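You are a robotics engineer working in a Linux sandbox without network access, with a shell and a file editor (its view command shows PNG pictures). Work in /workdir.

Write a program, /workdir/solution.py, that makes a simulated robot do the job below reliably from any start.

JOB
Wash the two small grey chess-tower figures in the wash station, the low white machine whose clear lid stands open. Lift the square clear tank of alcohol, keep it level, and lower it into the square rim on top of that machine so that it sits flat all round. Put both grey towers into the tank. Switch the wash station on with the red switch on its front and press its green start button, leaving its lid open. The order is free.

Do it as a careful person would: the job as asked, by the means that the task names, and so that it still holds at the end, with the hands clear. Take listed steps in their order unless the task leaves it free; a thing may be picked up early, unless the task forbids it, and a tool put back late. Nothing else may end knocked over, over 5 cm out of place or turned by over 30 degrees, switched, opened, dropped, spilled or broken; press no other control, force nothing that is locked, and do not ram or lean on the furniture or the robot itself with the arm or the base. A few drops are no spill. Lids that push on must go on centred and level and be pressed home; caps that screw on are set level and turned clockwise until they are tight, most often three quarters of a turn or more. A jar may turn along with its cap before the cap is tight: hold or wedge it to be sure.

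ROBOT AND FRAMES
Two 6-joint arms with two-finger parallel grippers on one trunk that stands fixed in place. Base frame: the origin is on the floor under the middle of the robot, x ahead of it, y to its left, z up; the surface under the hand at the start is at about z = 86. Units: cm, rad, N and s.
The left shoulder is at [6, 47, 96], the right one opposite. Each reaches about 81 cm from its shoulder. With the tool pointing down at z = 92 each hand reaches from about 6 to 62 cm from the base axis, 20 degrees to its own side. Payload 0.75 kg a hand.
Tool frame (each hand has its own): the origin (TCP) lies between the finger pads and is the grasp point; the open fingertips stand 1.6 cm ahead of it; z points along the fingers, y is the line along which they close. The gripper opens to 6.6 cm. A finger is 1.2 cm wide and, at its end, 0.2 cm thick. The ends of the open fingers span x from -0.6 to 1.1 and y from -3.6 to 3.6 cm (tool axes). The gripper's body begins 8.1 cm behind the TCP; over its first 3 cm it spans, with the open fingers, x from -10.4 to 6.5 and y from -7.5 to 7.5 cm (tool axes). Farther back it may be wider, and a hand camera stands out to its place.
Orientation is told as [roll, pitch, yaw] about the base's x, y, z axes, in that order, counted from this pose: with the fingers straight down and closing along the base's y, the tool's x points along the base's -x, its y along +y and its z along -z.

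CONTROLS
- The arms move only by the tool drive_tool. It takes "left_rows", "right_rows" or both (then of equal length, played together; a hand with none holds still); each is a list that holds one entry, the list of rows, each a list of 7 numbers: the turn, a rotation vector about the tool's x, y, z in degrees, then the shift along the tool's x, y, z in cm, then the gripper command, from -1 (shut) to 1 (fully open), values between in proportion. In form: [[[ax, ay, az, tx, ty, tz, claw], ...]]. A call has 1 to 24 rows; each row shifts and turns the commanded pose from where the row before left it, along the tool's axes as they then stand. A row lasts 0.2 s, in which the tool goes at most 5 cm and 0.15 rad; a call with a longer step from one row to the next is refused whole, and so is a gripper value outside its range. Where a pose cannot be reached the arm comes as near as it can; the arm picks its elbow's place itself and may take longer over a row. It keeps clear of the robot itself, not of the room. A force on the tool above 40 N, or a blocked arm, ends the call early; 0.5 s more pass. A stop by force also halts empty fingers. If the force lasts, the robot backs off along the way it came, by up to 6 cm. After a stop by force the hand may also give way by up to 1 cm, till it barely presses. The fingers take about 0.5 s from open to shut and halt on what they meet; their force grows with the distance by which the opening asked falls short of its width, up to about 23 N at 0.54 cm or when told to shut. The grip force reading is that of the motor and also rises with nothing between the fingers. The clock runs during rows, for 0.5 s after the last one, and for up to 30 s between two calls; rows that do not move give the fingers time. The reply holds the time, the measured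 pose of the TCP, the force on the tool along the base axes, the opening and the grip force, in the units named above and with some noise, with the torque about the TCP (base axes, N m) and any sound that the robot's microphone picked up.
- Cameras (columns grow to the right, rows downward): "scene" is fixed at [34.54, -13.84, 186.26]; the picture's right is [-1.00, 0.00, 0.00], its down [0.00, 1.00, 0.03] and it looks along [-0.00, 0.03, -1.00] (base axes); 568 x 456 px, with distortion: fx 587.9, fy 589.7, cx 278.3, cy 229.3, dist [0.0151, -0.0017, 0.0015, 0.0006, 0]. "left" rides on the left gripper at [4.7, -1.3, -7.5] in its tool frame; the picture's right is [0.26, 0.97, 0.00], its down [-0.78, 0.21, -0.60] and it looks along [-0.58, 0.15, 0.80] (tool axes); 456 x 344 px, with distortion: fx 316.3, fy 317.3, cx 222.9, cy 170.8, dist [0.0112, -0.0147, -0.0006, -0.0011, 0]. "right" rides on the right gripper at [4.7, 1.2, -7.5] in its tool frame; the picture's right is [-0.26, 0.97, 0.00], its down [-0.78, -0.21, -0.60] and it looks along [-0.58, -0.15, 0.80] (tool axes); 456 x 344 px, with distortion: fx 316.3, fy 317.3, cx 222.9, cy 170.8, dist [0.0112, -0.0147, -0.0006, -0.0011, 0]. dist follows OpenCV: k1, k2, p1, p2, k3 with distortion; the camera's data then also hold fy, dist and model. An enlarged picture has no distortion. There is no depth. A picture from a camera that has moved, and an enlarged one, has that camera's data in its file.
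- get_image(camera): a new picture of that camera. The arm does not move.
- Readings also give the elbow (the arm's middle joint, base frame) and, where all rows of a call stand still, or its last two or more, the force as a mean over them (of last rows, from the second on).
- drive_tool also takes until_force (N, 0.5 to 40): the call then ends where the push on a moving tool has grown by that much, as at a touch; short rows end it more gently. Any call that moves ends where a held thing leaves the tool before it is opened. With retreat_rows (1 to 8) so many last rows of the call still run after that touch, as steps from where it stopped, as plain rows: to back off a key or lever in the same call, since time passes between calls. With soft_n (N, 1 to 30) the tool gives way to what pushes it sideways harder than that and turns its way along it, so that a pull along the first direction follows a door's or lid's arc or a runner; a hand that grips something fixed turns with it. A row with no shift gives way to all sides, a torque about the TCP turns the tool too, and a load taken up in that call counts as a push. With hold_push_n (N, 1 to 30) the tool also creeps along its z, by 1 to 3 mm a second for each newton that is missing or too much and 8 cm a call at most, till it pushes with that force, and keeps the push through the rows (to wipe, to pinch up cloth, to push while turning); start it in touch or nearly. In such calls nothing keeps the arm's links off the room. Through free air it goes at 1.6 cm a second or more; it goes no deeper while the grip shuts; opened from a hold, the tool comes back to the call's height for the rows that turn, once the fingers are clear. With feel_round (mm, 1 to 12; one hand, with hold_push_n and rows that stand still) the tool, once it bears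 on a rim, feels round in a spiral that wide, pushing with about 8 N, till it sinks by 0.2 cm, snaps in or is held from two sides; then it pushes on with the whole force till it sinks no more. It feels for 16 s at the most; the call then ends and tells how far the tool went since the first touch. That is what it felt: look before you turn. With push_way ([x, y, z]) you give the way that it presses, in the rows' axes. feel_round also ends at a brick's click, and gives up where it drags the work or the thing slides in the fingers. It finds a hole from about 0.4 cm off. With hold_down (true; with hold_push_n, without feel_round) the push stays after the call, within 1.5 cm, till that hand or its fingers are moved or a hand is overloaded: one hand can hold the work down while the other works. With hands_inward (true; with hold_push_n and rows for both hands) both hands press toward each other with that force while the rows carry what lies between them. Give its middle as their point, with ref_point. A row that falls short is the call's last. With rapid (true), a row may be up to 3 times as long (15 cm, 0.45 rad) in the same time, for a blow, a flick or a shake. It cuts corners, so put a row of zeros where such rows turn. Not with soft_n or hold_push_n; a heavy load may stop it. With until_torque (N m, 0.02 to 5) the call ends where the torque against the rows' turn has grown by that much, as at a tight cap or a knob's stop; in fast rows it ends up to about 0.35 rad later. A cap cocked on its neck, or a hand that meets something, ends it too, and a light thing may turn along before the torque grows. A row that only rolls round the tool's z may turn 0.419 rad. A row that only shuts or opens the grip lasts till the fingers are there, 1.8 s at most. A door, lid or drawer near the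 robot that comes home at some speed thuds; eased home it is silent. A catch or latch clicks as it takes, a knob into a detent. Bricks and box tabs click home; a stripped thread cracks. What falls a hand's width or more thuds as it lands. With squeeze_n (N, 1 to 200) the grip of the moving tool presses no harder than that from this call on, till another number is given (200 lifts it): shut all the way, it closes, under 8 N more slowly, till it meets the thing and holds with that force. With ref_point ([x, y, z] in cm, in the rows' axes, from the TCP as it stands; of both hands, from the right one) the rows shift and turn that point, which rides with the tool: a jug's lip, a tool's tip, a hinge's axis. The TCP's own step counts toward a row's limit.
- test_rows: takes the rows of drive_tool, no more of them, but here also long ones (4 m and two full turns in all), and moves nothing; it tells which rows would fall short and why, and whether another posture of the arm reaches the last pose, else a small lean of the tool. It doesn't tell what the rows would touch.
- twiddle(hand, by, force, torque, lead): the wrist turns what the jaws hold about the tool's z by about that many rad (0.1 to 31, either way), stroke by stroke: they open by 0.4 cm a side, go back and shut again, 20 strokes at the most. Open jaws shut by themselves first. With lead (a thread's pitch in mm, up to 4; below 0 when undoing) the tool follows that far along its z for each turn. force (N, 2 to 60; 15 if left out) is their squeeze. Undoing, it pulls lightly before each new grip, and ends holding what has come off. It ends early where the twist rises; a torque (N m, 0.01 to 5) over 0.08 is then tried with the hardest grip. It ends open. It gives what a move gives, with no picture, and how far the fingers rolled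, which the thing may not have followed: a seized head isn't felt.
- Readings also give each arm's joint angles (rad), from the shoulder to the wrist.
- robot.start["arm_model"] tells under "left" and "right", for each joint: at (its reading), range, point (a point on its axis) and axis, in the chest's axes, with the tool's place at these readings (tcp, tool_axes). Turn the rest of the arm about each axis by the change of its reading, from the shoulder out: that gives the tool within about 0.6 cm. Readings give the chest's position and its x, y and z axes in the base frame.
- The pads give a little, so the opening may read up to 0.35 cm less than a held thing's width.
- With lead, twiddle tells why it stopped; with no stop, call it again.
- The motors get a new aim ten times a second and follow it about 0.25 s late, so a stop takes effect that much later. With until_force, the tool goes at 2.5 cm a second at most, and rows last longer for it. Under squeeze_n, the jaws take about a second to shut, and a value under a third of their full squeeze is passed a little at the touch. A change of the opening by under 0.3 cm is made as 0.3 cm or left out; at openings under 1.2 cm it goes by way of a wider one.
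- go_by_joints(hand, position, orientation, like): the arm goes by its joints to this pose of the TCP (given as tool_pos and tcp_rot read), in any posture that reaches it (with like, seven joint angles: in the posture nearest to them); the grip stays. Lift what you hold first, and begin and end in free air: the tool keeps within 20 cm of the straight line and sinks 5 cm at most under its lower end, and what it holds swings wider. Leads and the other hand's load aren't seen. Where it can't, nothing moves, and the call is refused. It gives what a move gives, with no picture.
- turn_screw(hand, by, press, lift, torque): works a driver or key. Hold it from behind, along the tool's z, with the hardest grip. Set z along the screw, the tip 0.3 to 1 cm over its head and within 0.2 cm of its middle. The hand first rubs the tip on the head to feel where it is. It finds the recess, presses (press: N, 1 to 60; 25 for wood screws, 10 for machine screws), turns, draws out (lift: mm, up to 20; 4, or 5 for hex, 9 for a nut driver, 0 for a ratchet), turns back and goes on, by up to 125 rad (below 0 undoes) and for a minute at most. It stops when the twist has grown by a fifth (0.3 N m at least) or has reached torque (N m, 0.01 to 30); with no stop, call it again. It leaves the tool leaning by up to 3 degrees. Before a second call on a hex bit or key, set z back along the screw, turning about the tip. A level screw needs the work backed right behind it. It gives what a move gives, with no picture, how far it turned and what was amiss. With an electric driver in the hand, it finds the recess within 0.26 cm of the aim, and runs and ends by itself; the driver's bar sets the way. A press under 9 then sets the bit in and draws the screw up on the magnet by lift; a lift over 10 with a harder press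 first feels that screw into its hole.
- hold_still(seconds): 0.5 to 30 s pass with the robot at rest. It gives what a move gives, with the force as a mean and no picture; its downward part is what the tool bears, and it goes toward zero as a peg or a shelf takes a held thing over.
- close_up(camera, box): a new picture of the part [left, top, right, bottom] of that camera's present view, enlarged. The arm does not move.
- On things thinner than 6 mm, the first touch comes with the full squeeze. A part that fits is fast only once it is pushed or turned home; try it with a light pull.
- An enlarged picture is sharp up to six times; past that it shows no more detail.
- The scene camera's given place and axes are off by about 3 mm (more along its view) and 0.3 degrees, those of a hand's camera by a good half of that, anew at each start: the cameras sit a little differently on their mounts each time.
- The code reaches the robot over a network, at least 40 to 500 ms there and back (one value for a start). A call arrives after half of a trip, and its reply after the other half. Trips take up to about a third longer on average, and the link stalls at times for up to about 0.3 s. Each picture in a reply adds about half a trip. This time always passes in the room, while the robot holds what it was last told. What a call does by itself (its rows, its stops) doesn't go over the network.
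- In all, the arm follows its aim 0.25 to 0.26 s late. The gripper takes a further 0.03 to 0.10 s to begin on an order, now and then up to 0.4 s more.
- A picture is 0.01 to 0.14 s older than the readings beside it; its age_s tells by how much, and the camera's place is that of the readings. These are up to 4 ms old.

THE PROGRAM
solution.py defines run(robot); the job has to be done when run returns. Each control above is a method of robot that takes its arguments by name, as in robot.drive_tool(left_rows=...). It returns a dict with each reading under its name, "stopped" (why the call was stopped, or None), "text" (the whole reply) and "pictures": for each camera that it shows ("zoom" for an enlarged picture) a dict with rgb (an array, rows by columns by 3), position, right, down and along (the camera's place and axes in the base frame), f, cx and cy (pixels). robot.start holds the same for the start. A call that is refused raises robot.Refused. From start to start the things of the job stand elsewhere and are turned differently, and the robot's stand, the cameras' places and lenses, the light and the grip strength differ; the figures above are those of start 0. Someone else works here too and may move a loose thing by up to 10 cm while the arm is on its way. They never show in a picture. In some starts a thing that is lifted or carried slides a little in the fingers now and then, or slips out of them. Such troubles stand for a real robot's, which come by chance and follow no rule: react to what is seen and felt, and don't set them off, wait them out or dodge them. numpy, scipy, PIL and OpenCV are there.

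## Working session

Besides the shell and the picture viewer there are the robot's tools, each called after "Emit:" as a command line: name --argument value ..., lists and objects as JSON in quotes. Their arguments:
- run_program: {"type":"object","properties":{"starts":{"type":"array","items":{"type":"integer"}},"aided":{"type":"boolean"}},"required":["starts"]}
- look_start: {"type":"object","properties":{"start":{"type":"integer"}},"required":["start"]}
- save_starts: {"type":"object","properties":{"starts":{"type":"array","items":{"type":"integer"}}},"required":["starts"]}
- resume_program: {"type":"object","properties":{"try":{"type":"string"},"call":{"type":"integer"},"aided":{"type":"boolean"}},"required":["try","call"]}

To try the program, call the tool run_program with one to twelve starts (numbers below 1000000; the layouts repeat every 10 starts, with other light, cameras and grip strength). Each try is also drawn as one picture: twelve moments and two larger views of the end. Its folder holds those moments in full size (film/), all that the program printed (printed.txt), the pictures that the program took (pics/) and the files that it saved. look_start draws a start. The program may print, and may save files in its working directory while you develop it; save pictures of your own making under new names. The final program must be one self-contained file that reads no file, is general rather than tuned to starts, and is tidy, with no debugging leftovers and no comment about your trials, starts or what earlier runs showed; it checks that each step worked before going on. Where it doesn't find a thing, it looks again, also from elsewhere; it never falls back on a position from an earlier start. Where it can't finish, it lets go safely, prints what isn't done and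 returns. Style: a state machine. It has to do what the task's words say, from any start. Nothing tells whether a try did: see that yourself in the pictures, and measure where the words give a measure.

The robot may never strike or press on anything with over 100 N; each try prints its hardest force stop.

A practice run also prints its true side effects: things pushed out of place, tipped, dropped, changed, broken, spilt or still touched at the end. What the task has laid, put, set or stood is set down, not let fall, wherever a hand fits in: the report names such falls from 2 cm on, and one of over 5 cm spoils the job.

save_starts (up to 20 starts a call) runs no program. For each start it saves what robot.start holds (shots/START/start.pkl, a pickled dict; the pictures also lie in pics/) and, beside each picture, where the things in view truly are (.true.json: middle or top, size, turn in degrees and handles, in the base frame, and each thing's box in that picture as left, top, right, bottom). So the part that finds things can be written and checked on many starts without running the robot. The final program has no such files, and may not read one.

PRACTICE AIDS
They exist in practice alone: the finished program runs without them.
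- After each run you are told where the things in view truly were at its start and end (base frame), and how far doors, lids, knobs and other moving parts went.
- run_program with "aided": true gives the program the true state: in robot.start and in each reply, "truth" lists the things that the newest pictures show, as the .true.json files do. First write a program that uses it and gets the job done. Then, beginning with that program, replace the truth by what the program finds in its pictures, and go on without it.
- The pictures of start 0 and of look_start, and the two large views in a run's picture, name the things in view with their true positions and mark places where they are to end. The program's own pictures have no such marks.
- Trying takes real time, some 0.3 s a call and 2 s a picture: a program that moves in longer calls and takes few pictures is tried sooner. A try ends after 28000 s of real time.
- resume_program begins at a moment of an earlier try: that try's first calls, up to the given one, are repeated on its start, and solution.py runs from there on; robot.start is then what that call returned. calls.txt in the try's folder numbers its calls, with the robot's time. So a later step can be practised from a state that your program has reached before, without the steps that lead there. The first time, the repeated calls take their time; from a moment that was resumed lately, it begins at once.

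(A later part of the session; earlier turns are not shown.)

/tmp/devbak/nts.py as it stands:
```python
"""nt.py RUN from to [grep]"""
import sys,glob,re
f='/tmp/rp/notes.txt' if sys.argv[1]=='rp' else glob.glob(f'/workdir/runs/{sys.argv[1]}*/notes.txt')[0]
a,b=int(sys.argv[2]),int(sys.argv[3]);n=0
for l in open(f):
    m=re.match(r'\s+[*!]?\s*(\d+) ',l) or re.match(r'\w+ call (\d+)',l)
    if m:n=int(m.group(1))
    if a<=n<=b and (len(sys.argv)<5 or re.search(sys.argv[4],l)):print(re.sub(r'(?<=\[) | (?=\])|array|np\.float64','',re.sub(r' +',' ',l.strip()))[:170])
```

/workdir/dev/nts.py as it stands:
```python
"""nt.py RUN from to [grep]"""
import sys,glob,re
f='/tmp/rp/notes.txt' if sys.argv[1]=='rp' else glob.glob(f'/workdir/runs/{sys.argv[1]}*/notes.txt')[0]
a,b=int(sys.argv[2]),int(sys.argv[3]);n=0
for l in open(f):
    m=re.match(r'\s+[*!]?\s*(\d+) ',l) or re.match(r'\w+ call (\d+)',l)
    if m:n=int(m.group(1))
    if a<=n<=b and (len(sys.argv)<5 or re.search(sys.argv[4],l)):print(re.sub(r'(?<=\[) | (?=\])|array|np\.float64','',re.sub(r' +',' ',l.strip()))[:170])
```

Emit:
run_program --starts '[31,38,39,36,34,35,30,32,33,37]' --aided true

```text
start 31: the program ran to its end; ended at 253 s after 149 calls; force stops 0; side effects: none; picture: runs/025_start31/film.png
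truly, at the start (base frame, cm): wash tank middle [47.0, -29.0, 91.0], turned -180.0 degrees; wash station tank seat top [51.0, -8.0, 92.0], turned -90.0 degrees; sticky tower figure middle [34.6, 5.7, 88.6], turned 50.0 degrees; washed tower figure middle [48.7, 15.4, 88.6], turned 1.0 degrees; wash station power switch middle [39.4, 0.4, 89.1], slid to 0.0 (shut 0.0, open 1.4); wash station start button middle [39.8, -15.9, 89.1], slid to -0.0 (shut 0.0, open 0.3); uv chamber power switch middle [38.6, 38.9, 89.1], slid to 0.0 (shut 0.0, open 1.4); uv chamber lid middle [49.8, 30.0, 101.7], turned to -0.0 degrees (shut 0.0, open 92.0); resin printer lid middle [50.9, -50.5, 108.3], turned to -0.0 degrees (shut 0.0, open 92.0); uv chamber middle [50.0, 30.0, 96.0], turned -90.0 degrees; wash station middle [51.0, -8.0, 89.6], turned -90.0 degrees; uv chamber start button middle [39.1, 21.6, 89.1], slid to -0.0 (shut 0.0, open 0.3); model car body middle [36.0, 75.0, 88.0], turned -90.0 degrees; model car body middle [47.0, 75.0, 88.0], turned -90.0 degrees
truly, at the end (base frame, cm): wash tank middle [50.8, -8.2, 97.0], turned -90.0 degrees; sticky tower figure middle [50.8, -6.3, 97.2], turned 91.0 degrees; washed tower figure middle [50.8, -11.1, 97.2], turned -142.0 degrees; wash station power switch middle [39.4, -1.0, 89.1], slid to 1.4 (shut 0.0, open 1.4); wash station start button middle [39.8, -15.9, 89.1], slid to -0.0 (shut 0.0, open 0.3); resin printer power switch middle [39.1, -42.1, 89.1], slid to 0.0 (shut 0.0, open 1.4); uv chamber lid middle [49.8, 30.0, 101.7], turned to -0.0 degrees (shut 0.0, open 92.0); uv chamber start button middle [39.1, 21.6, 89.1], slid to -0.0 (shut 0.0, open 0.3); resin printer lid middle [50.9, -50.5, 108.3], turned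 to -0.0 degrees (shut 0.0, open 92.0); uv chamber middle [50.0, 30.0, 96.0], turned -90.0 degrees; resin printer middle [51.0, -55.0, 101.0], turned -90.0 degrees
truly, parts that move: wash station power switch slides from 0 (shut) to 14 (open) mm: 0 at the start, 0 to 14 on the way, 14 at the end; wash station start button slides from 0 (shut) to 3 (open) mm: -0 at the start, -0 to 3 on the way, -0 at the end; uv chamber power switch slides from 0 (shut) to 14 (open) mm: 0 at the start, 0 to 0 on the way, 0 at the end; uv chamber lid turns from 0 (shut) to 92 (open) degrees: -0 at the start, -0 to -0 on the way, -0 at the end; resin printer lid turns from 0 (shut) to 92 (open) degrees: -0 at the start, -0 to -0 on the way, -0 at the end; uv chamber start button slides from 0 (shut) to 3 (open) mm: -0 at the start, -0 to -0 on the way, -0 at the end; resin printer power switch slides from 0 (shut) to 14 (open) mm: 0 at the start, 0 to 0 on the way, 0 at the end; wash station lid turns from 0 (shut) to 92 (open) degrees: 92 at the start, 92 to 92 on the way, 92 at the end
The job is done.
t 253.2 calls 149 pics 45 cpu 48

start 38: the program ran to its end; ended at 260 s after 149 calls; force stops 0; side effects: none; picture: runs/025_start38/film.png
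truly, at the start (base frame, cm): wash tank middle [42.0, -29.0, 91.0], turned -180.0 degrees; wash station tank seat top [46.0, -8.0, 92.0], turned -90.0 degrees; sticky tower figure middle [28.2, 15.0, 88.6], turned 74.0 degrees; washed tower figure middle [56.3, 11.5, 88.6], turned 119.0 degrees; wash station power switch middle [34.4, 0.4, 89.1], slid to 0.0 (shut 0.0, open 1.4); wash station start button middle [34.8, -15.9, 89.1], slid to -0.0 (shut 0.0, open 0.3); uv chamber lid middle [44.8, 30.0, 101.7], turned to -0.0 degrees (shut 0.0, open 92.0); uv chamber power switch middle [33.6, 38.9, 89.1], slid to 0.0 (shut 0.0, open 1.4); wash station middle [46.0, -8.0, 89.6], turned -90.0 degrees; uv chamber middle [45.0, 30.0, 96.0], turned -90.0 degrees; resin printer power switch middle [34.1, -42.1, 89.1], slid to 0.0 (shut 0.0, open 1.4); wash station lid middle [63.8, -8.0, 102.9], turned to 92.0 degrees (shut 0.0, open 92.0); resin printer lid middle [45.9, -50.5, 108.3], turned to -0.0 degrees (shut 0.0, open 92.0); model car body middle [31.0, 75.0, 88.0], turned -90.0 degrees; model car body middle [42.0, 75.0, 88.0], turned -90.0 degrees
truly, at the end (base frame, cm): wash tank middle [45.8, -8.2, 97.0], turned -90.0 degrees; sticky tower figure middle [45.8, -5.8, 97.2], turned -7.0 degrees; washed tower figure middle [64.5, 7.4, 88.6], turned 115.0 degrees; wash station power switch middle [34.4, -1.0, 89.1], slid to 1.4 (shut 0.0, open 1.4); wash station start button middle [34.8, -15.9, 89.1], slid to -0.0 (shut 0.0, open 0.3); uv chamber power switch middle [33.6, 38.9, 89.1], slid to 0.0 (shut 0.0, open 1.4); resin printer power switch middle [34.1, -42.1, 89.1], slid to 0.0 (shut 0.0, open 1.4); uv chamber lid middle [44.8, 30.0, 101.7], turned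 to -0.0 degrees (shut 0.0, open 92.0); resin printer lid middle [45.9, -50.5, 108.3], turned to -0.0 degrees (shut 0.0, open 92.0); uv chamber middle [45.0, 30.0, 96.0], turned -90.0 degrees; resin printer middle [46.0, -55.0, 101.0], turned -90.0 degrees; wash station middle [46.0, -8.0, 89.6], turned -90.0 degrees
truly, parts that move: wash station power switch slides from 0 (shut) to 14 (open) mm: 0 at the start, 0 to 14 on the way, 14 at the end; wash station start button slides from 0 (shut) to 3 (open) mm: -0 at the start, -0 to 3 on the way, -0 at the end; uv chamber lid turns from 0 (shut) to 92 (open) degrees: -0 at the start, -0 to -0 on the way, -0 at the end; uv chamber power switch slides from 0 (shut) to 14 (open) mm: 0 at the start, 0 to 0 on the way, 0 at the end; resin printer power switch slides from 0 (shut) to 14 (open) mm: 0 at the start, 0 to 0 on the way, 0 at the end; wash station lid turns from 0 (shut) to 92 (open) degrees: 92 at the start, 92 to 92 on the way, 92 at the end; resin printer lid turns from 0 (shut) to 92 (open) degrees: -0 at the start, -0 to -0 on the way, -0 at the end; uv chamber start button slides from 0 (shut) to 3 (open) mm: -0 at the start, -0 to -0 on the way, -0 at the end
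fetch_tower: the tower is not where it was
fetch_tower: no way to take the tower
fetch_tower: no way to take the tower
fetch_tower: no way to take the tower
fetch_tower: no way to take the tower
fetch_tower: no way to take the tower
Not done: the towers are not both in the tank.
t 260.2 calls 149 pics 63 cpu 74

start 39: the program ran to its end; ended at 408 s after 233 calls; force stops 0; side effects: none; picture: runs/025_start39/film.png
truly, at the start (base frame, cm): wash tank middle [47.0, -34.0, 91.0], turned 180.0 degrees; wash station tank seat top [51.0, -13.0, 92.0], turned -90.0 degrees; sticky tower figure middle [44.7, 10.4, 88.6], turned 75.0 degrees; washed tower figure middle [51.5, 2.5, 88.6], turned -69.0 degrees; wash station power switch middle [39.4, -4.6, 89.1], slid to 0.0 (shut 0.0, open 1.4); wash station start button middle [39.8, -20.9, 89.1], slid to -0.0 (shut 0.0, open 0.3); uv chamber power switch middle [38.7, 33.9, 89.1], slid to 0.0 (shut 0.0, open 1.4); uv chamber lid middle [49.9, 25.0, 101.7], turned to -0.0 degrees (shut 0.0, open 92.0); resin printer power switch middle [39.1, -47.1, 89.1], slid to 0.0 (shut 0.0, open 1.4); resin printer lid middle [50.9, -55.5, 108.3], turned to -0.0 degrees (shut 0.0, open 92.0); wash station middle [51.0, -13.0, 89.6], turned -90.0 degrees; model car body middle [36.0, 70.0, 88.0], turned -90.0 degrees; uv chamber middle [50.0, 25.0, 96.0], turned -90.0 degrees; model car body middle [47.0, 70.0, 88.0], turned -90.0 degrees; uv chamber start button middle [39.1, 16.6, 89.1], slid to -0.0 (shut 0.0, open 0.3); wash station lid middle [68.8, -13.0, 102.9], turned to 92.0 degrees (shut 0.0, open 92.0)
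truly, at the end (base frame, cm): wash tank middle [54.1, -14.1, 97.0], turned -103.0 degrees; wash station tank seat top [54.4, -13.9, 92.0], turned -103.0 degrees; sticky tower figure middle [55.4, -12.3, 97.2], turned 16.0 degrees; washed tower figure middle [32.6, 0.1, 88.6], turned -73.0 degrees; wash station power switch middle [44.6, -4.5, 89.1], slid to 1.4 (shut 0.0, open 1.4); wash station start button middle [41.7, -19.1, 89.1], slid to -0.0 (shut 0.0, open 0.3); uv chamber power switch middle [38.7, 33.9, 89.1], slid to 0.0 (shut 0.0, open 1.4); resin printer power switch middle [39.1, -47.1, 89.1], slid to 0.0 (shut 0.0, open 1.4); uv chamber lid middle [49.9, 25.0, 101.7], turned to -0.0 degrees (shut 0.0, open 92.0); uv chamber start button middle [39.1, 16.6, 89.1], slid to -0.0 (shut 0.0, open 0.3); resin printer lid middle [50.9, -55.5, 108.3], turned to -0.0 degrees (shut 0.0, open 92.0); uv chamber middle [50.0, 25.0, 96.0], turned -90.0 degrees
truly, parts that move: wash station power switch slides from 0 (shut) to 14 (open) mm: 0 at the start, 0 to 14 on the way, 14 at the end; wash station start button slides from 0 (shut) to 3 (open) mm: -0 at the start, -0 to 3 on the way, -0 at the end; uv chamber power switch slides from 0 (shut) to 14 (open) mm: 0 at the start, 0 to 0 on the way, 0 at the end; uv chamber lid turns from 0 (shut) to 92 (open) degrees: -0 at the start, -0 to -0 on the way, -0 at the end; resin printer power switch slides from 0 (shut) to 14 (open) mm: 0 at the start, 0 to 0 on the way, 0 at the end; resin printer lid turns from 0 (shut) to 92 (open) degrees: -0 at the start, -0 to -0 on the way, -0 at the end; uv chamber start button slides from 0 (shut) to 3 (open) mm: -0 at the start, -0 to -0 on the way, -0 at the end; wash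 station lid turns from 0 (shut) to 92 (open) degrees: 92 at the start, 92 to 92 on the way, 92 at the end
fetch_tower: the tower is not where it was
survey_towers: the tank or a tower is not in sight
survey_towers: the tank or a tower is not in sight
survey_towers: the tank or a tower is not in sight
survey_towers: the tank or a tower is not in sight
survey_towers: the tank or a tower is not in sight
Not done: the towers are not both in the tank.
t 408.2 calls 233 pics 99 cpu 116

start 36: the program ran to its end; ended at 361 s after 174 calls; force stops 2, the hardest at 40 N; side effects: none; picture: runs/025_start36/film.png
truly, at the start (base frame, cm): wash tank middle [52.0, -34.0, 91.0], turned -180.0 degrees; wash station tank seat top [56.0, -13.0, 92.0], turned -90.0 degrees; sticky tower figure middle [42.4, 5.2, 88.6], turned 40.0 degrees; washed tower figure middle [56.3, 3.9, 88.6], turned 32.0 degrees; wash station power switch middle [44.4, -4.6, 89.1], slid to 0.0 (shut 0.0, open 1.4); wash station start button middle [44.8, -20.9, 89.1], slid to -0.0 (shut 0.0, open 0.3); uv chamber start button middle [44.1, 16.6, 89.1], slid to -0.0 (shut 0.0, open 0.3); uv chamber lid middle [54.8, 25.0, 101.7], turned to -0.0 degrees (shut 0.0, open 92.0); wash station middle [56.0, -13.0, 89.6], turned -90.0 degrees; resin printer power switch middle [44.1, -47.1, 89.1], slid to 0.0 (shut 0.0, open 1.4); uv chamber power switch middle [43.6, 33.9, 89.1], slid to 0.0 (shut 0.0, open 1.4); uv chamber middle [55.0, 25.0, 96.0], turned -90.0 degrees; resin printer lid middle [55.9, -55.5, 108.3], turned to -0.0 degrees (shut 0.0, open 92.0)
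truly, at the end (base frame, cm): wash tank middle [55.8, -13.2, 97.0], turned -90.0 degrees; sticky tower figure middle [55.9, -10.6, 97.2], turned -1.0 degrees; washed tower figure middle [55.9, -15.6, 97.2], turned 50.0 degrees; wash station power switch middle [44.4, -6.0, 89.1], slid to 1.4 (shut 0.0, open 1.4); wash station start button middle [44.8, -20.9, 89.1], slid to -0.0 (shut 0.0, open 0.3); uv chamber power switch middle [43.6, 33.9, 89.1], slid to 0.0 (shut 0.0, open 1.4); resin printer power switch middle [44.1, -47.1, 89.1], slid to 0.0 (shut 0.0, open 1.4); uv chamber lid middle [54.8, 25.0, 101.7], turned to -0.0 degrees (shut 0.0, open 92.0); uv chamber start button middle [44.1, 16.6, 89.1], slid to -0.0 (shut 0.0, open 0.3); resin printer lid middle [55.9, -55.5, 108.3], turned to -0.0 degrees (shut 0.0, open 92.0); uv chamber turntable middle [54.0, 25.0, 92.5], turned to -0.0 degrees (shut 0.0, open 360.0); uv chamber middle [55.0, 25.0, 96.0], turned -90.0 degrees
truly, parts that move: wash station power switch slides from 0 (shut) to 14 (open) mm: 0 at the start, 0 to 14 on the way, 14 at the end; wash station start button slides from 0 (shut) to 3 (open) mm: -0 at the start, -0 to 3 on the way, -0 at the end; uv chamber start button slides from 0 (shut) to 3 (open) mm: -0 at the start, -0 to -0 on the way, -0 at the end; uv chamber lid turns from 0 (shut) to 92 (open) degrees: -0 at the start, -0 to -0 on the way, -0 at the end; resin printer power switch slides from 0 (shut) to 14 (open) mm: 0 at the start, 0 to 0 on the way, 0 at the end; uv chamber power switch slides from 0 (shut) to 14 (open) mm: 0 at the start, 0 to 0 on the way, 0 at the end; resin printer lid turns from 0 (shut) to 92 (open) degrees: -0 at the start, -0 to -0 on the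 way, -0 at the end; wash station lid turns from 0 (shut) to 92 (open) degrees: 92 at the start, 92 to 92 on the way, 92 at the end
fetch_tower: the tower is not where it was
! 122 seat_tank stopped in row 4 (right hand): the force on the tool passed its limit at 40 N (the readings are from after the stop); the commanded pose is now the measur
! 129 seat_tank stopped in row 17 (right hand): the force on the tool passed its limit at 40 N (the readings are from after the stop); the commanded pose is now the measu
The job is done.
t 360.9 calls 174 pics 58 cpu 69

start 34: the program ran to its end; ended at 279 s after 141 calls; force stops 0; side effects: none; picture: runs/025_start34/film.png
truly, at the start (base frame, cm): wash tank middle [47.0, -29.0, 91.0], turned 180.0 degrees; wash station tank seat top [51.0, -8.0, 92.0], turned -90.0 degrees; sticky tower figure middle [31.9, -3.3, 88.6], turned -113.0 degrees; washed tower figure middle [51.8, 8.5, 88.6], turned 52.0 degrees; wash station power switch middle [39.4, 0.4, 89.1], slid to 0.0 (shut 0.0, open 1.4); wash station start button middle [39.8, -15.9, 89.1], slid to -0.0 (shut 0.0, open 0.3); uv chamber lid middle [49.9, 30.0, 101.7], turned to -0.0 degrees (shut 0.0, open 92.0); uv chamber power switch middle [38.7, 38.9, 89.1], slid to 0.0 (shut 0.0, open 1.4); resin printer lid middle [50.9, -50.5, 108.3], turned to -0.0 degrees (shut 0.0, open 92.0); uv chamber middle [50.0, 30.0, 96.0], turned -90.0 degrees; uv chamber start button middle [39.1, 21.6, 89.1], slid to -0.0 (shut 0.0, open 0.3); wash station middle [51.0, -8.0, 89.6], turned -90.0 degrees; model car body middle [36.0, 75.0, 88.0], turned -90.0 degrees; model car body middle [47.0, 75.0, 88.0], turned -90.0 degrees
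truly, at the end (base frame, cm): wash tank middle [50.8, -8.2, 97.0], turned -90.0 degrees; sticky tower figure middle [50.6, -6.3, 97.2], turned -123.0 degrees; washed tower figure middle [50.7, -11.3, 97.2], turned 13.0 degrees; wash station power switch middle [39.4, -1.0, 89.1], slid to 1.4 (shut 0.0, open 1.4); wash station start button middle [39.8, -15.9, 89.1], slid to -0.0 (shut 0.0, open 0.3); resin printer power switch middle [39.1, -42.1, 89.1], slid to 0.0 (shut 0.0, open 1.4); uv chamber lid middle [49.9, 30.0, 101.7], turned to -0.0 degrees (shut 0.0, open 92.0); uv chamber start button middle [39.1, 21.6, 89.1], slid to -0.0 (shut 0.0, open 0.3); resin printer lid middle [50.9, -50.5, 108.3], turned to -0.0 degrees (shut 0.0, open 92.0); uv chamber middle [50.0, 30.0, 96.0], turned -90.0 degrees; resin printer middle [51.0, -55.0, 101.0], turned -90.0 degrees
truly, parts that move: wash station power switch slides from 0 (shut) to 14 (open) mm: 0 at the start, 0 to 14 on the way, 14 at the end; wash station start button slides from 0 (shut) to 3 (open) mm: -0 at the start, -0 to 3 on the way, -0 at the end; uv chamber lid turns from 0 (shut) to 92 (open) degrees: -0 at the start, -0 to -0 on the way, -0 at the end; uv chamber power switch slides from 0 (shut) to 14 (open) mm: 0 at the start, 0 to 0 on the way, 0 at the end; resin printer lid turns from 0 (shut) to 92 (open) degrees: -0 at the start, -0 to -0 on the way, -0 at the end; uv chamber start button slides from 0 (shut) to 3 (open) mm: -0 at the start, -0 to -0 on the way, -0 at the end; resin printer power switch slides from 0 (shut) to 14 (open) mm: 0 at the start, 0 to 0 on the way, 0 at the end; wash station lid turns from 0 (shut) to 92 (open) degrees: 92 at the start, 92 to 92 on the way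, 92 at the end
The job is done.
t 278.6 calls 141 pics 46 cpu 53

start 35: the program ran to its end; ended at 351 s after 207 calls; force stops 2, the hardest at 40 N; side effects: resin printer lid was changed; picture: runs/025_start35/film.png
truly, at the start (base frame, cm): wash tank middle [42.0, -29.0, 91.0], turned -180.0 degrees; wash station tank seat top [46.0, -8.0, 92.0], turned -90.0 degrees; sticky tower figure middle [32.1, 10.8, 88.6], turned 142.0 degrees; washed tower figure middle [50.3, 10.4, 88.6], turned -18.0 degrees; wash station power switch middle [34.4, 0.4, 89.1], slid to 0.0 (shut 0.0, open 1.4); wash station start button middle [34.8, -15.9, 89.1], slid to -0.0 (shut 0.0, open 0.3); uv chamber start button middle [34.1, 21.6, 89.1], slid to -0.0 (shut 0.0, open 0.3); uv chamber lid middle [44.8, 30.0, 101.7], turned to -0.0 degrees (shut 0.0, open 92.0); resin printer power switch middle [34.1, -42.1, 89.1], slid to 0.0 (shut 0.0, open 1.4); resin printer lid middle [45.9, -50.5, 108.3], turned to -0.0 degrees (shut 0.0, open 92.0); wash station middle [46.0, -8.0, 89.6], turned -90.0 degrees; uv chamber middle [45.0, 30.0, 96.0], turned -90.0 degrees; uv chamber power switch middle [33.6, 38.9, 89.1], slid to 0.0 (shut 0.0, open 1.4); wash station lid middle [63.8, -8.0, 102.9], turned to 92.0 degrees (shut 0.0, open 92.0); resin printer middle [46.0, -55.0, 101.0], turned -90.0 degrees
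truly, at the end (base frame, cm): wash tank middle [42.0, -29.0, 91.0], turned -180.0 degrees; wash station tank seat top [46.0, -8.0, 92.0], turned -90.0 degrees; sticky tower figure middle [44.5, -29.3, 91.2], turned 11.0 degrees; washed tower figure middle [38.8, -29.3, 91.2], turned -111.0 degrees; wash station power switch middle [34.3, -1.1, 89.1], slid to 1.4 (shut 0.0, open 1.4); wash station start button middle [34.9, -16.0, 89.1], slid to -0.0 (shut 0.0, open 0.3); resin printer power switch middle [34.2, -42.1, 89.1], slid to 0.0 (shut 0.0, open 1.4); uv chamber lid middle [44.8, 30.0, 101.7], turned to -0.0 degrees (shut 0.0, open 92.0); uv chamber start button middle [34.1, 21.6, 89.1], slid to -0.0 (shut 0.0, open 0.3); resin printer lid middle [49.1, -50.5, 110.4], turned to 13.3 degrees (shut 0.0, open 92.0); uv chamber middle [45.0, 30.0, 96.0], turned -90.0 degrees; resin printer middle [46.0, -55.0, 101.0], turned -90.0 degrees; wash station middle [46.0, -8.0, 89.6], turned -90.0 degrees
truly, parts that move: wash station power switch slides from 0 (shut) to 14 (open) mm: 0 at the start, 0 to 14 on the way, 14 at the end; wash station start button slides from 0 (shut) to 3 (open) mm: -0 at the start, -0 to 3 on the way, -0 at the end; uv chamber start button slides from 0 (shut) to 3 (open) mm: -0 at the start, -0 to -0 on the way, -0 at the end; uv chamber lid turns from 0 (shut) to 92 (open) degrees: -0 at the start, -0 to -0 on the way, -0 at the end; resin printer power switch slides from 0 (shut) to 14 (open) mm: 0 at the start, 0 to 0 on the way, 0 at the end; resin printer lid turns from 0 (shut) to 92 (open) degrees: -0 at the start, -0 to 13.3 on the way, 13.3 at the end; uv chamber power switch slides from 0 (shut) to 14 (open) mm: 0 at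 the start, 0 to 0 on the way, 0 at the end; wash station lid turns from 0 (shut) to 92 (open) degrees: 92 at the start, 92 to 92 on the way, 92 at the end
fetch_tower: the tower is not where it was
! 102 grip_tank stopped in row 12 (right hand): the arm was blocked; the commanded pose is now the measured one ['the right wrist leant on something, up to 15 N', 'stoppe
! 104 grip_tank stopped in row 4 (right hand): the arm was blocked; the commanded pose is now the measured one ['the right wrist leant on something, up to 24 N', 'stopped
! 106 grip_tank stopped in row 2 (right hand): the arm was blocked; the commanded pose is now the measured one ['the right wrist leant on something, up to 24 N', 'stopped
grip_tank: the right arm is held up on its way
! 113 grip_tank stopped in row 12 (right hand): the arm was blocked (hand on something outside); the commanded pose is now the measured one ['the right wrist leant on som
! 115 grip_tank stopped in row 3 (right hand): the arm was blocked (hand on something outside); the commanded pose is now the measured one ['the right wrist leant on some
! 117 grip_tank stopped in row 3 (right hand): the arm was blocked; the commanded pose is now the measured one ['the right wrist leant on something, up to 17 N', 'stopped
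grip_tank: the right arm is held up on its way
! 124 grip_tank None ['the right wrist leant on something, up to 24 N']
! 125 grip_tank stopped in row 2 (right hand): the force on the tool passed its limit at 40 N (the readings are from after the stop); the commanded pose is now the measur
! 128 grip_tank stopped in row 7 (right hand): the arm was blocked; the commanded pose is now the measured one ['the right wrist leant on something, up to 26 N', 'hardest
t 351.0 calls 207 pics 63 cpu 64

start 30: the program ran to its end; ended at 268 s after 153 calls; force stops 0; side effects: none; picture: runs/025_start30/film.png
truly, at the start (base frame, cm): wash tank middle [47.0, -29.0, 91.0], turned -180.0 degrees; wash station tank seat top [51.0, -8.0, 92.0], turned -90.0 degrees; sticky tower figure middle [32.7, 16.0, 88.6], turned 27.0 degrees; washed tower figure middle [37.3, 6.9, 88.6], turned -24.0 degrees; wash station power switch middle [39.4, 0.4, 89.1], slid to 0.0 (shut 0.0, open 1.4); wash station start button middle [39.8, -15.9, 89.1], slid to -0.0 (shut 0.0, open 0.3); uv chamber start button middle [39.1, 21.6, 89.1], slid to -0.0 (shut 0.0, open 0.3); uv chamber lid middle [49.8, 30.0, 101.7], turned to -0.0 degrees (shut 0.0, open 92.0); wash station middle [51.0, -8.0, 89.6], turned -90.0 degrees; resin printer power switch middle [39.1, -42.1, 89.1], slid to 0.0 (shut 0.0, open 1.4); resin printer lid middle [50.9, -50.5, 108.3], turned to -0.0 degrees (shut 0.0, open 92.0); uv chamber middle [50.0, 30.0, 96.0], turned -90.0 degrees; wash station lid middle [68.8, -8.0, 102.9], turned to 92.0 degrees (shut 0.0, open 92.0); uv chamber power switch middle [38.6, 38.9, 89.1], slid to 0.0 (shut 0.0, open 1.4)
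truly, at the end (base frame, cm): wash tank middle [50.7, -8.3, 97.0], turned -90.0 degrees; sticky tower figure middle [51.1, -11.2, 97.2], turned 18.0 degrees; washed tower figure middle [51.0, -6.5, 97.2], turned -49.0 degrees; wash station power switch middle [39.3, -1.2, 89.1], slid to 1.4 (shut 0.0, open 1.4); wash station start button middle [39.8, -16.1, 89.1], slid to -0.0 (shut 0.0, open 0.3); resin printer power switch middle [39.1, -42.1, 89.1], slid to 0.0 (shut 0.0, open 1.4); uv chamber lid middle [49.8, 30.0, 101.7], turned to -0.0 degrees (shut 0.0, open 92.0); uv chamber start button middle [39.1, 21.6, 89.1], slid to -0.0 (shut 0.0, open 0.3); resin printer lid middle [50.9, -50.5, 108.3], turned to -0.0 degrees (shut 0.0, open 92.0); uv chamber middle [50.0, 30.0, 96.0], turned -90.0 degrees; resin printer middle [51.0, -55.0, 101.0], turned -90.0 degrees
truly, parts that move: wash station power switch slides from 0 (shut) to 14 (open) mm: 0 at the start, 0 to 14 on the way, 14 at the end; wash station start button slides from 0 (shut) to 3 (open) mm: -0 at the start, -0 to 3 on the way, -0 at the end; uv chamber start button slides from 0 (shut) to 3 (open) mm: -0 at the start, -0 to -0 on the way, -0 at the end; uv chamber lid turns from 0 (shut) to 92 (open) degrees: -0 at the start, -0 to -0 on the way, -0 at the end; resin printer power switch slides from 0 (shut) to 14 (open) mm: 0 at the start, 0 to 0 on the way, 0 at the end; resin printer lid turns from 0 (shut) to 92 (open) degrees: -0 at the start, -0 to -0 on the way, -0 at the end; wash station lid turns from 0 (shut) to 92 (open) degrees: 92 at the start, 92 to 92 on the way, 92 at the end; uv chamber power switch slides from 0 (shut) to 14 (open) mm: 0 at the start, 0 to 0 on the way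, 0 at the end
The job is done.
t 268.4 calls 153 pics 52 cpu 57

start 32: the program ran to its end; ended at 249 s after 143 calls; force stops 0; side effects: none; picture: runs/025_start32/film.png
truly, at the start (base frame, cm): wash tank middle [47.0, -29.0, 91.0], turned 180.0 degrees; wash station tank seat top [51.0, -8.0, 92.0], turned -90.0 degrees; sticky tower figure middle [35.9, -6.7, 88.6], turned 8.0 degrees; washed tower figure middle [37.0, 14.6, 88.6], turned 70.0 degrees; wash station power switch middle [39.4, 0.4, 89.1], slid to 0.0 (shut 0.0, open 1.4); wash station start button middle [39.8, -15.9, 89.1], slid to -0.0 (shut 0.0, open 0.3); uv chamber power switch middle [38.7, 38.9, 89.1], slid to 0.0 (shut 0.0, open 1.4); uv chamber lid middle [49.9, 30.0, 101.7], turned to -0.0 degrees (shut 0.0, open 92.0); wash station middle [51.0, -8.0, 89.6], turned -90.0 degrees; resin printer power switch middle [39.1, -42.1, 89.1], slid to 0.0 (shut 0.0, open 1.4); uv chamber middle [50.0, 30.0, 96.0], turned -90.0 degrees; uv chamber start button middle [39.1, 21.6, 89.1], slid to -0.0 (shut 0.0, open 0.3); resin printer lid middle [50.9, -50.5, 108.3], turned to -0.0 degrees (shut 0.0, open 92.0); model car body middle [36.0, 75.0, 88.0], turned -90.0 degrees; model car body middle [47.0, 75.0, 88.0], turned -90.0 degrees; wash station lid middle [68.8, -8.0, 102.9], turned to 92.0 degrees (shut 0.0, open 92.0)
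truly, at the end (base frame, cm): wash tank middle [50.8, -8.2, 97.0], turned -90.0 degrees; sticky tower figure middle [50.6, -11.1, 97.2], turned 98.0 degrees; washed tower figure middle [51.0, -6.9, 97.2], turned 57.0 degrees; wash station power switch middle [39.4, -1.0, 89.1], slid to 1.4 (shut 0.0, open 1.4); wash station start button middle [39.8, -15.9, 89.1], slid to -0.0 (shut 0.0, open 0.3); resin printer power switch middle [39.1, -42.1, 89.1], slid to 0.0 (shut 0.0, open 1.4); uv chamber lid middle [49.9, 30.0, 101.7], turned to -0.0 degrees (shut 0.0, open 92.0); uv chamber start button middle [39.1, 21.6, 89.1], slid to -0.0 (shut 0.0, open 0.3); resin printer lid middle [50.9, -50.5, 108.3], turned to -0.0 degrees (shut 0.0, open 92.0); uv chamber middle [50.0, 30.0, 96.0], turned -90.0 degrees; resin printer middle [51.0, -55.0, 101.0], turned -90.0 degrees; resin printer print button middle [39.6, -67.4, 89.1], slid to -0.0 (shut 0.0, open 0.3)
truly, parts that move: wash station power switch slides from 0 (shut) to 14 (open) mm: 0 at the start, 0 to 14 on the way, 14 at the end; wash station start button slides from 0 (shut) to 3 (open) mm: -0 at the start, -0 to 3 on the way, -0 at the end; uv chamber power switch slides from 0 (shut) to 14 (open) mm: 0 at the start, 0 to 0 on the way, 0 at the end; uv chamber lid turns from 0 (shut) to 92 (open) degrees: -0 at the start, -0 to -0 on the way, -0 at the end; resin printer power switch slides from 0 (shut) to 14 (open) mm: 0 at the start, 0 to 0 on the way, 0 at the end; uv chamber start button slides from 0 (shut) to 3 (open) mm: -0 at the start, -0 to -0 on the way, -0 at the end; resin printer lid turns from 0 (shut) to 92 (open) degrees: -0 at the start, -0 to -0 on the way, -0 at the end; wash station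 lid turns from 0 (shut) to 92 (open) degrees: 92 at the start, 92 to 92 on the way, 92 at the end
The job is done.
t 249.2 calls 143 pics 46 cpu 48

start 33: the program ran to its end; ended at 244 s after 146 calls; force stops 0; side effects: none; picture: runs/025_start33/film.png
truly, at the start (base frame, cm): wash tank middle [42.0, -24.0, 91.0], turned 180.0 degrees; wash station tank seat top [46.0, -3.0, 92.0], turned -90.0 degrees; sticky tower figure middle [30.2, 4.6, 88.6], turned -42.0 degrees; washed tower figure middle [41.9, 11.9, 88.6], turned 66.0 degrees; wash station power switch middle [34.4, 5.4, 89.1], slid to 0.0 (shut 0.0, open 1.4); wash station start button middle [34.8, -10.9, 89.1], slid to -0.0 (shut 0.0, open 0.3); uv chamber start button middle [34.1, 26.6, 89.1], slid to -0.0 (shut 0.0, open 0.3); resin printer power switch middle [34.1, -37.1, 89.1], slid to 0.0 (shut 0.0, open 1.4); resin printer lid middle [45.9, -45.5, 108.3], turned to -0.0 degrees (shut 0.0, open 92.0); uv chamber lid middle [44.9, 35.0, 101.7], turned to -0.0 degrees (shut 0.0, open 92.0); wash station middle [46.0, -3.0, 89.6], turned -90.0 degrees; uv chamber middle [45.0, 35.0, 96.0], turned -90.0 degrees; wash station lid middle [63.8, -3.0, 102.9], turned to 92.0 degrees (shut 0.0, open 92.0); resin printer middle [46.0, -50.0, 101.0], turned -90.0 degrees
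truly, at the end (base frame, cm): wash tank middle [45.8, -3.2, 97.0], turned -90.0 degrees; wash station tank seat top [46.0, -3.0, 92.0], turned -90.0 degrees; sticky tower figure middle [45.9, -1.4, 97.2], turned -26.0 degrees; washed tower figure middle [45.9, -7.0, 97.2], turned 140.0 degrees; wash station power switch middle [34.4, 4.0, 89.1], slid to 1.4 (shut 0.0, open 1.4); wash station start button middle [34.8, -10.9, 89.1], slid to -0.0 (shut 0.0, open 0.3); resin printer power switch middle [34.1, -37.1, 89.1], slid to 0.0 (shut 0.0, open 1.4); uv chamber lid middle [44.9, 35.0, 101.7], turned to -0.0 degrees (shut 0.0, open 92.0); resin printer lid middle [45.9, -45.5, 108.3], turned to -0.0 degrees (shut 0.0, open 92.0); uv chamber start button middle [34.1, 26.6, 89.1], slid to -0.0 (shut 0.0, open 0.3); uv chamber middle [45.0, 35.0, 96.0], turned -90.0 degrees; resin printer middle [46.0, -50.0, 101.0], turned -90.0 degrees
truly, parts that move: wash station power switch slides from 0 (shut) to 14 (open) mm: 0 at the start, 0 to 14 on the way, 14 at the end; wash station start button slides from 0 (shut) to 3 (open) mm: -0 at the start, -0 to 3 on the way, -0 at the end; uv chamber start button slides from 0 (shut) to 3 (open) mm: -0 at the start, -0 to -0 on the way, -0 at the end; resin printer power switch slides from 0 (shut) to 14 (open) mm: 0 at the start, 0 to 0 on the way, 0 at the end; resin printer lid turns from 0 (shut) to 92 (open) degrees: -0 at the start, -0 to -0 on the way, -0 at the end; uv chamber lid turns from 0 (shut) to 92 (open) degrees: -0 at the start, -0 to -0 on the way, -0 at the end; wash station lid turns from 0 (shut) to 92 (open) degrees: 92 at the start, 92 to 92 on the way, 92 at the end; resin bench middle chest top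 drawer slides from 0 (shut) to 400 (open) mm: 0 at the start, 0 to 0 on the way, 0 at the end
The job is done.
t 244.1 calls 146 pics 46 cpu 41

start 37: the program ran to its end; ended at 301 s after 138 calls; force stops 0; side effects: none; picture: runs/025_start37/film.png
truly, at the start (base frame, cm): wash tank middle [47.0, -29.0, 91.0], turned 180.0 degrees; wash station tank seat top [51.0, -8.0, 92.0], turned -90.0 degrees; sticky tower figure middle [32.0, -4.5, 88.6], turned -164.0 degrees; washed tower figure middle [36.0, 14.8, 88.6], turned 7.0 degrees; wash station power switch middle [39.4, 0.4, 89.1], slid to 0.0 (shut 0.0, open 1.4); wash station start button middle [39.8, -15.9, 89.1], slid to -0.0 (shut 0.0, open 0.3); uv chamber power switch middle [38.7, 38.9, 89.1], slid to 0.0 (shut 0.0, open 1.4); uv chamber lid middle [49.9, 30.0, 101.7], turned to -0.0 degrees (shut 0.0, open 92.0); resin printer power switch middle [39.1, -42.1, 89.1], slid to 0.0 (shut 0.0, open 1.4); wash station middle [51.0, -8.0, 89.6], turned -90.0 degrees; uv chamber middle [50.0, 30.0, 96.0], turned -90.0 degrees; resin printer lid middle [50.9, -50.5, 108.3], turned to -0.0 degrees (shut 0.0, open 92.0); uv chamber start button middle [39.1, 21.6, 89.1], slid to -0.0 (shut 0.0, open 0.3); model car body middle [36.0, 75.0, 88.0], turned -90.0 degrees; model car body middle [47.0, 75.0, 88.0], turned -90.0 degrees; wash station lid middle [68.8, -8.0, 102.9], turned to 92.0 degrees (shut 0.0, open 92.0)
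truly, at the end (base frame, cm): wash tank middle [50.8, -8.2, 97.0], turned -90.0 degrees; sticky tower figure middle [50.8, -6.3, 97.2], turned -135.0 degrees; washed tower figure middle [50.4, -10.9, 97.2], turned -16.0 degrees; wash station power switch middle [39.4, -1.0, 89.1], slid to 1.4 (shut 0.0, open 1.4); wash station start button middle [39.8, -15.9, 89.1], slid to -0.0 (shut 0.0, open 0.3); uv chamber power switch middle [38.7, 38.9, 89.1], slid to 0.0 (shut 0.0, open 1.4); resin printer power switch middle [39.1, -42.1, 89.1], slid to 0.0 (shut 0.0, open 1.4); uv chamber lid middle [49.9, 30.0, 101.7], turned to -0.0 degrees (shut 0.0, open 92.0); uv chamber start button middle [39.1, 21.6, 89.1], slid to -0.0 (shut 0.0, open 0.3); resin printer lid middle [50.9, -50.5, 108.3], turned to -0.0 degrees (shut 0.0, open 92.0); uv chamber middle [50.0, 30.0, 96.0], turned -90.0 degrees; resin printer middle [51.0, -55.0, 101.0], turned -90.0 degrees
truly, parts that move: wash station power switch slides from 0 (shut) to 14 (open) mm: 0 at the start, 0 to 14 on the way, 14 at the end; wash station start button slides from 0 (shut) to 3 (open) mm: -0 at the start, -0 to 3 on the way, -0 at the end; uv chamber power switch slides from 0 (shut) to 14 (open) mm: 0 at the start, 0 to 0 on the way, 0 at the end; uv chamber lid turns from 0 (shut) to 92 (open) degrees: -0 at the start, -0 to -0 on the way, -0 at the end; resin printer power switch slides from 0 (shut) to 14 (open) mm: 0 at the start, 0 to 0 on the way, 0 at the end; resin printer lid turns from 0 (shut) to 92 (open) degrees: -0 at the start, -0 to -0 on the way, -0 at the end; uv chamber start button slides from 0 (shut) to 3 (open) mm: -0 at the start, -0 to -0 on the way, -0 at the end; wash station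 lid turns from 0 (shut) to 92 (open) degrees: 92 at the start, 92 to 92 on the way, 92 at the end
The job is done.
t 300.7 calls 138 pics 46 cpu 47
```

```bash
cd /workdir/dev; grep machines ../runs/025*/notes.txt | sed 's/np.float64//g;s/array//g'; python nts.py 025_start35 0 8 | cut -c1-200; python nts.py 025_start35 94 106 | cut -c1-260
```

```text
../runs/025_start30/notes.txt:    front -21.0 machines [(([ 0.05, 37.5 ]), (20.4)), (([  0.8 , -42.25]), (30.4))]
../runs/025_start31/notes.txt:    front -21.0 machines [(([-0.45, 37.75]), (20.4)), (([  1.05, -42.  ]), (30.4))]
../runs/025_start32/notes.txt:    front -20.5 machines [(([-0.2, 38. ]), (20.4)), (([ -0.45, -42.75]), (30.4))]
../runs/025_start33/notes.txt:    front -20.5 machines [(([-0.2 , 37.25]), (20.4)), (([  0.05, -42.5 ]), (30.4))]
../runs/025_start34/notes.txt:    front -20.5 machines [(([-0.2, 37.5]), (20.4)), (([ -0.45, -42.25]), (30.4))]
../runs/025_start35/notes.txt:    front -20.5 machines [(([-0.45, 37.25]), (20.4))]
../runs/025_start36/notes.txt:    front -20.5 machines [(([-0.2, 37.5]), (20.4)), (([ -0.2, -42.5]), (30.4))]
../runs/025_start37/notes.txt:    front -21.0 machines [(([-0.45, 37.75]), (20.4)), (([  0.05, -42.5 ]), (30.4))]
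../runs/025_start38/notes.txt:    front -20.5 machines [(([-0.2 , 37.75]), (20.4)), (([  0.3 , -43.25]), (30.4))]
../runs/025_start39/notes.txt:    front -20.5 machines [(([-0.7 , 37.25]), (20.4)), (([ -0.45, -42.75]), (30.4))]
* 0 wash tank ([42.0, -29.0, 91.0], 0, -180.0, None)
* 0 sticky tower figure ([32.1, 10.8, 88.6], 0, 0, None)
* 0 washed tower figure ([50.3, 10.4, 88.6], 0, 0, None)
* 0 wash station ([46.0, -8.0, 89.6], 0, -90.0, None)
orient call 0 t 0.0
1 l travel at [19.97 36.15 112.1] lag [-0. 0.2 0.1] F [3.6, -6.3, 9.4] gap 6.61 slack 22 clear 6.2
2 r travel at [20.07 -36.07 112.09] lag [0.1 -0.1 0.1] F [4.9, 6.6, 8.8] gap 6.61 slack 22 clear 6.2
3 fit_station 0.96/192 at [46.46 -8.13 92.] moved [-0.04 -0.63 -0.] [-0. 0. -0.2]
front -20.5 machines [(([-0.45, 37.25]), (20.4))]
4 fit_station 0.96/192 at [46.46 -8.13 92.] moved [0. -0. -0.] [-0. 0. -0.]
5 fit_tank 0.89/84 at [42.69 -28.87 86.] moved [0.79 -0.75 0.] [-0. 0. 0.3]
in tank [([4.75, -5.]), ([4.75, 4.5])]
spots [([51.02, 10.86]), ([32.52, 11.41]), ([37.36, -41.6]), ([58.45, -14.17])]
6 fit_tower 0.79/70 at [50.99 10.18 86.] moved [-0.03 -0.68 -0.] [0. -0. -0.]
7 fit_tower 0.89/70 at [32.92 10.5 86.] moved [0.39 -0.91 -0.] [0. -0. -0.]
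8 fit_tower 0.10/70 at [36.57 -40.69 86.] moved [-0.79 0.91 -0.] [0. -0. -0.]
94 r push True at [40.44 -29. 102.68] lag [0.1 -0.1 -0.7] F [2.2, 1.5, -9.2] gap 3.85 slack 16 clear 5.9
survey_towers call 94 t 180.4
95 r travel at [20.02 -36.08 111.97] lag [0.1 -0. 0.1] F [7.1, 3.6, 6.4] gap 6.61 slack 22 clear 6.2
* 96 wash tank ([42.0, -29.0, 91.0], 0, -180.0, None)
* 96 washed tower figure ([38.8, -29.3, 91.2], 0, 0, None)
96 fit_station 0.97/192 at [46.46 -8.13 92.] moved [-0.01 -0. -0.] [-0. 0. 0.]
97 fit_tank 0.94/83 at [42.67 -28.89 86.] moved [0.75 -0.77 0.] [-0. 0. 0.4]
in tank [([4.75, -5.]), ([2.5, -0.5])]
spots [([37.39, -41.61]), ([58.45, -14.16])]
98 fit_tower 0.16/70 at [36.85 -40.63 86.] moved [-0.54 0.98 -0.] [-0. -0. 0.]
survey_tank call 98 t 182.9
99 fit_station 0.96/192 at [46.47 -8.13 92.] moved [0. 0. -0.] [-0. 0. 0.]
100 fit_tank 0.95/83 at [42.67 -28.9 86.] moved [0.75 -0.78 0.] [-0. 0. 0.3]
in tank [([4.75, -5.]), ([2.5, -0.5])]
101 l travel at [26.8 11.44 106.6] lag [-0. 0.3 -0.1] F [-5.5, 11.7, -4.9] gap 6.61 slack 16 clear 6.2
grip_tank call 101 t 192.2
grip [-6.35 0. 6.5] [0. 0.5 -0.87] seat yaw -0.12140245466123926
! 102 grip_tank 195.4 stopped in row 12 (right hand): the arm was blocked; the commanded pose is now the measured one ['the right wrist leant on something, up to 15 N', '
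! 104 grip_tank 197.9 stopped in row 4 (right hand): the arm was blocked; the commanded pose is now the measured one ['the right wrist leant on something, up to 24 N', 's
! 106 grip_tank 200.1 stopped in row 2 (right hand): the arm was blocked; the commanded pose is now the measured one ['the right wrist leant on something, up to 24 N', 's
>>> grip_tank: the right arm is held up on its way
```

```bash
cd /workdir/dev; python nts.py 025_start39 0 100 "^\*|>>>|call|pick|!|spots|station" | cut -c1-170 | head -90
```

```text
* 0 wash station ([51.0, -13.0, 89.6], 0, -90.0, None)
orient call 0 t 0.0
3 fit_station 0.93/216 at [51.43 -13.96 92.] moved [-1.07 -0.46 -0.] [-0. -0. -0.2]
4 fit_station 0.93/216 at [51.43 -13.96 92.] moved [-0. 0. -0.] [-0. -0. -0.]
spots [([51.97, 1.54]), ([44.99, 9.06]), ([59.36, -37.48]), ([63.91, -20.49]), ([63.94, -7.49])]
10 fit_station 1.00/165 at [50.79 -13.01 91.34] moved [-0.64 0.94 -0.66] [1.5 -0.5 -1.1]
13 fit_station 1.00/190 at [51.97 -14.89 91.36] moved [0.54 -0.94 -0.64] [-5.8 -2.7 -0.8]
survey_towers call 14 t 24.4
15 fit_station 0.93/216 at [51.43 -13.96 92.] moved [-0. -0. -0.] [-0. -0. 0.]
spots [([51.97, 1.54]), ([44.99, 9.06]), ([59.36, -37.48]), ([63.91, -20.49]), ([63.94, -7.49])]
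fetch_tower call 19 t 24.4
pick right mark -140.0 lean 18.0 bank 0.0 heading 50
pick left mark -6.1 lean 30.0 bank -10.0 heading 6
>>> fetch_tower: the tower is not where it was
recover call 23 t 40.4
survey_towers call 25 t 47.9
26 fit_station 0.93/216 at [51.43 -13.96 92.] moved [0. 0. -0.] [-0. -0. 0.]
spots [([60.97, 1.02]), ([45.49, 10.06]), ([59.36, -37.48]), ([63.91, -20.49]), ([63.94, -7.49])]
fetch_tower call 30 t 47.9
pick right mark -147.9 lean 18.0 bank 0.0 heading 60
pick left mark -10.4 lean 60.0 bank -20.0 heading 81
relay_tower call 38 t 70.4
survey_towers call 44 t 81.5
46 fit_station 0.93/216 at [51.43 -13.96 92.] moved [-0. -0. -0.] [-0. -0. -0.]
spots [([60.97, 1.02]), ([59.36, -37.48]), ([33.97, 0.59]), ([63.91, -20.49]), ([63.94, -7.49])]
fetch_tower call 50 t 85.7
pick right mark -0.1 lean 10.0 bank 0.0 heading 70
dunk_tower call 58 t 103.4
survey_towers call 66 t 118.9
68 fit_station 0.93/216 at [51.43 -13.96 92.] moved [0. 0. -0.] [-0. -0. 0.]
spots [([60.97, 1.02]), ([59.36, -37.48]), ([63.91, -20.49]), ([63.94, -7.49])]
fetch_tower call 71 t 122.4
pick right mark -166.2 lean 18.0 bank 0.0 heading 40
pick left mark -19.8 lean 70.0 bank -30.0 heading 54
* 78 wash station tank seat (None, None, -92.0, None)
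* 78 wash station power switch ([40.0, -4.5, 89.1], None, 0, 0.0)
* 78 wash station start button ([40.0, -20.8, 89.1], None, 0, -0.0)
* 78 wash station ([51.3, -13.3, 89.6], 0, -92.0, None)
* 78 wash station lid ([69.1, -13.8, 102.9], None, 0, 92.0)
* 78 wash station cord ([80.5, -19.0, 87.8], None, 0, None)
relay_tower call 84 t 148.5
survey_towers call 91 t 163.0
* 93 wash station tank seat (None, None, -103.0, None)
* 93 wash station power switch ([45.0, -3.1, 89.1], None, 0, 0.0)
* 93 wash station start button ([41.7, -19.1, 89.1], None, 0, -0.0)
93 fit_station 0.93/216 at [54.8 -14.88 92.] moved [3.37 -0.93 -0.] [-0. -0. -13.1]
spots [([59.24, -37.5]), ([65.94, -22.12])]
96 fit_station 0.93/216 at [54.8 -14.88 92.] moved [0. -0. -0.] [-0. -0. -0.]
spots [([59.23, -37.5]), ([65.93, -22.13])]
100 fit_station 1.00/148 at [54.46 -15.1 92.] moved [-0.34 -0.22 0.] [-0. -0. -0.5]
```

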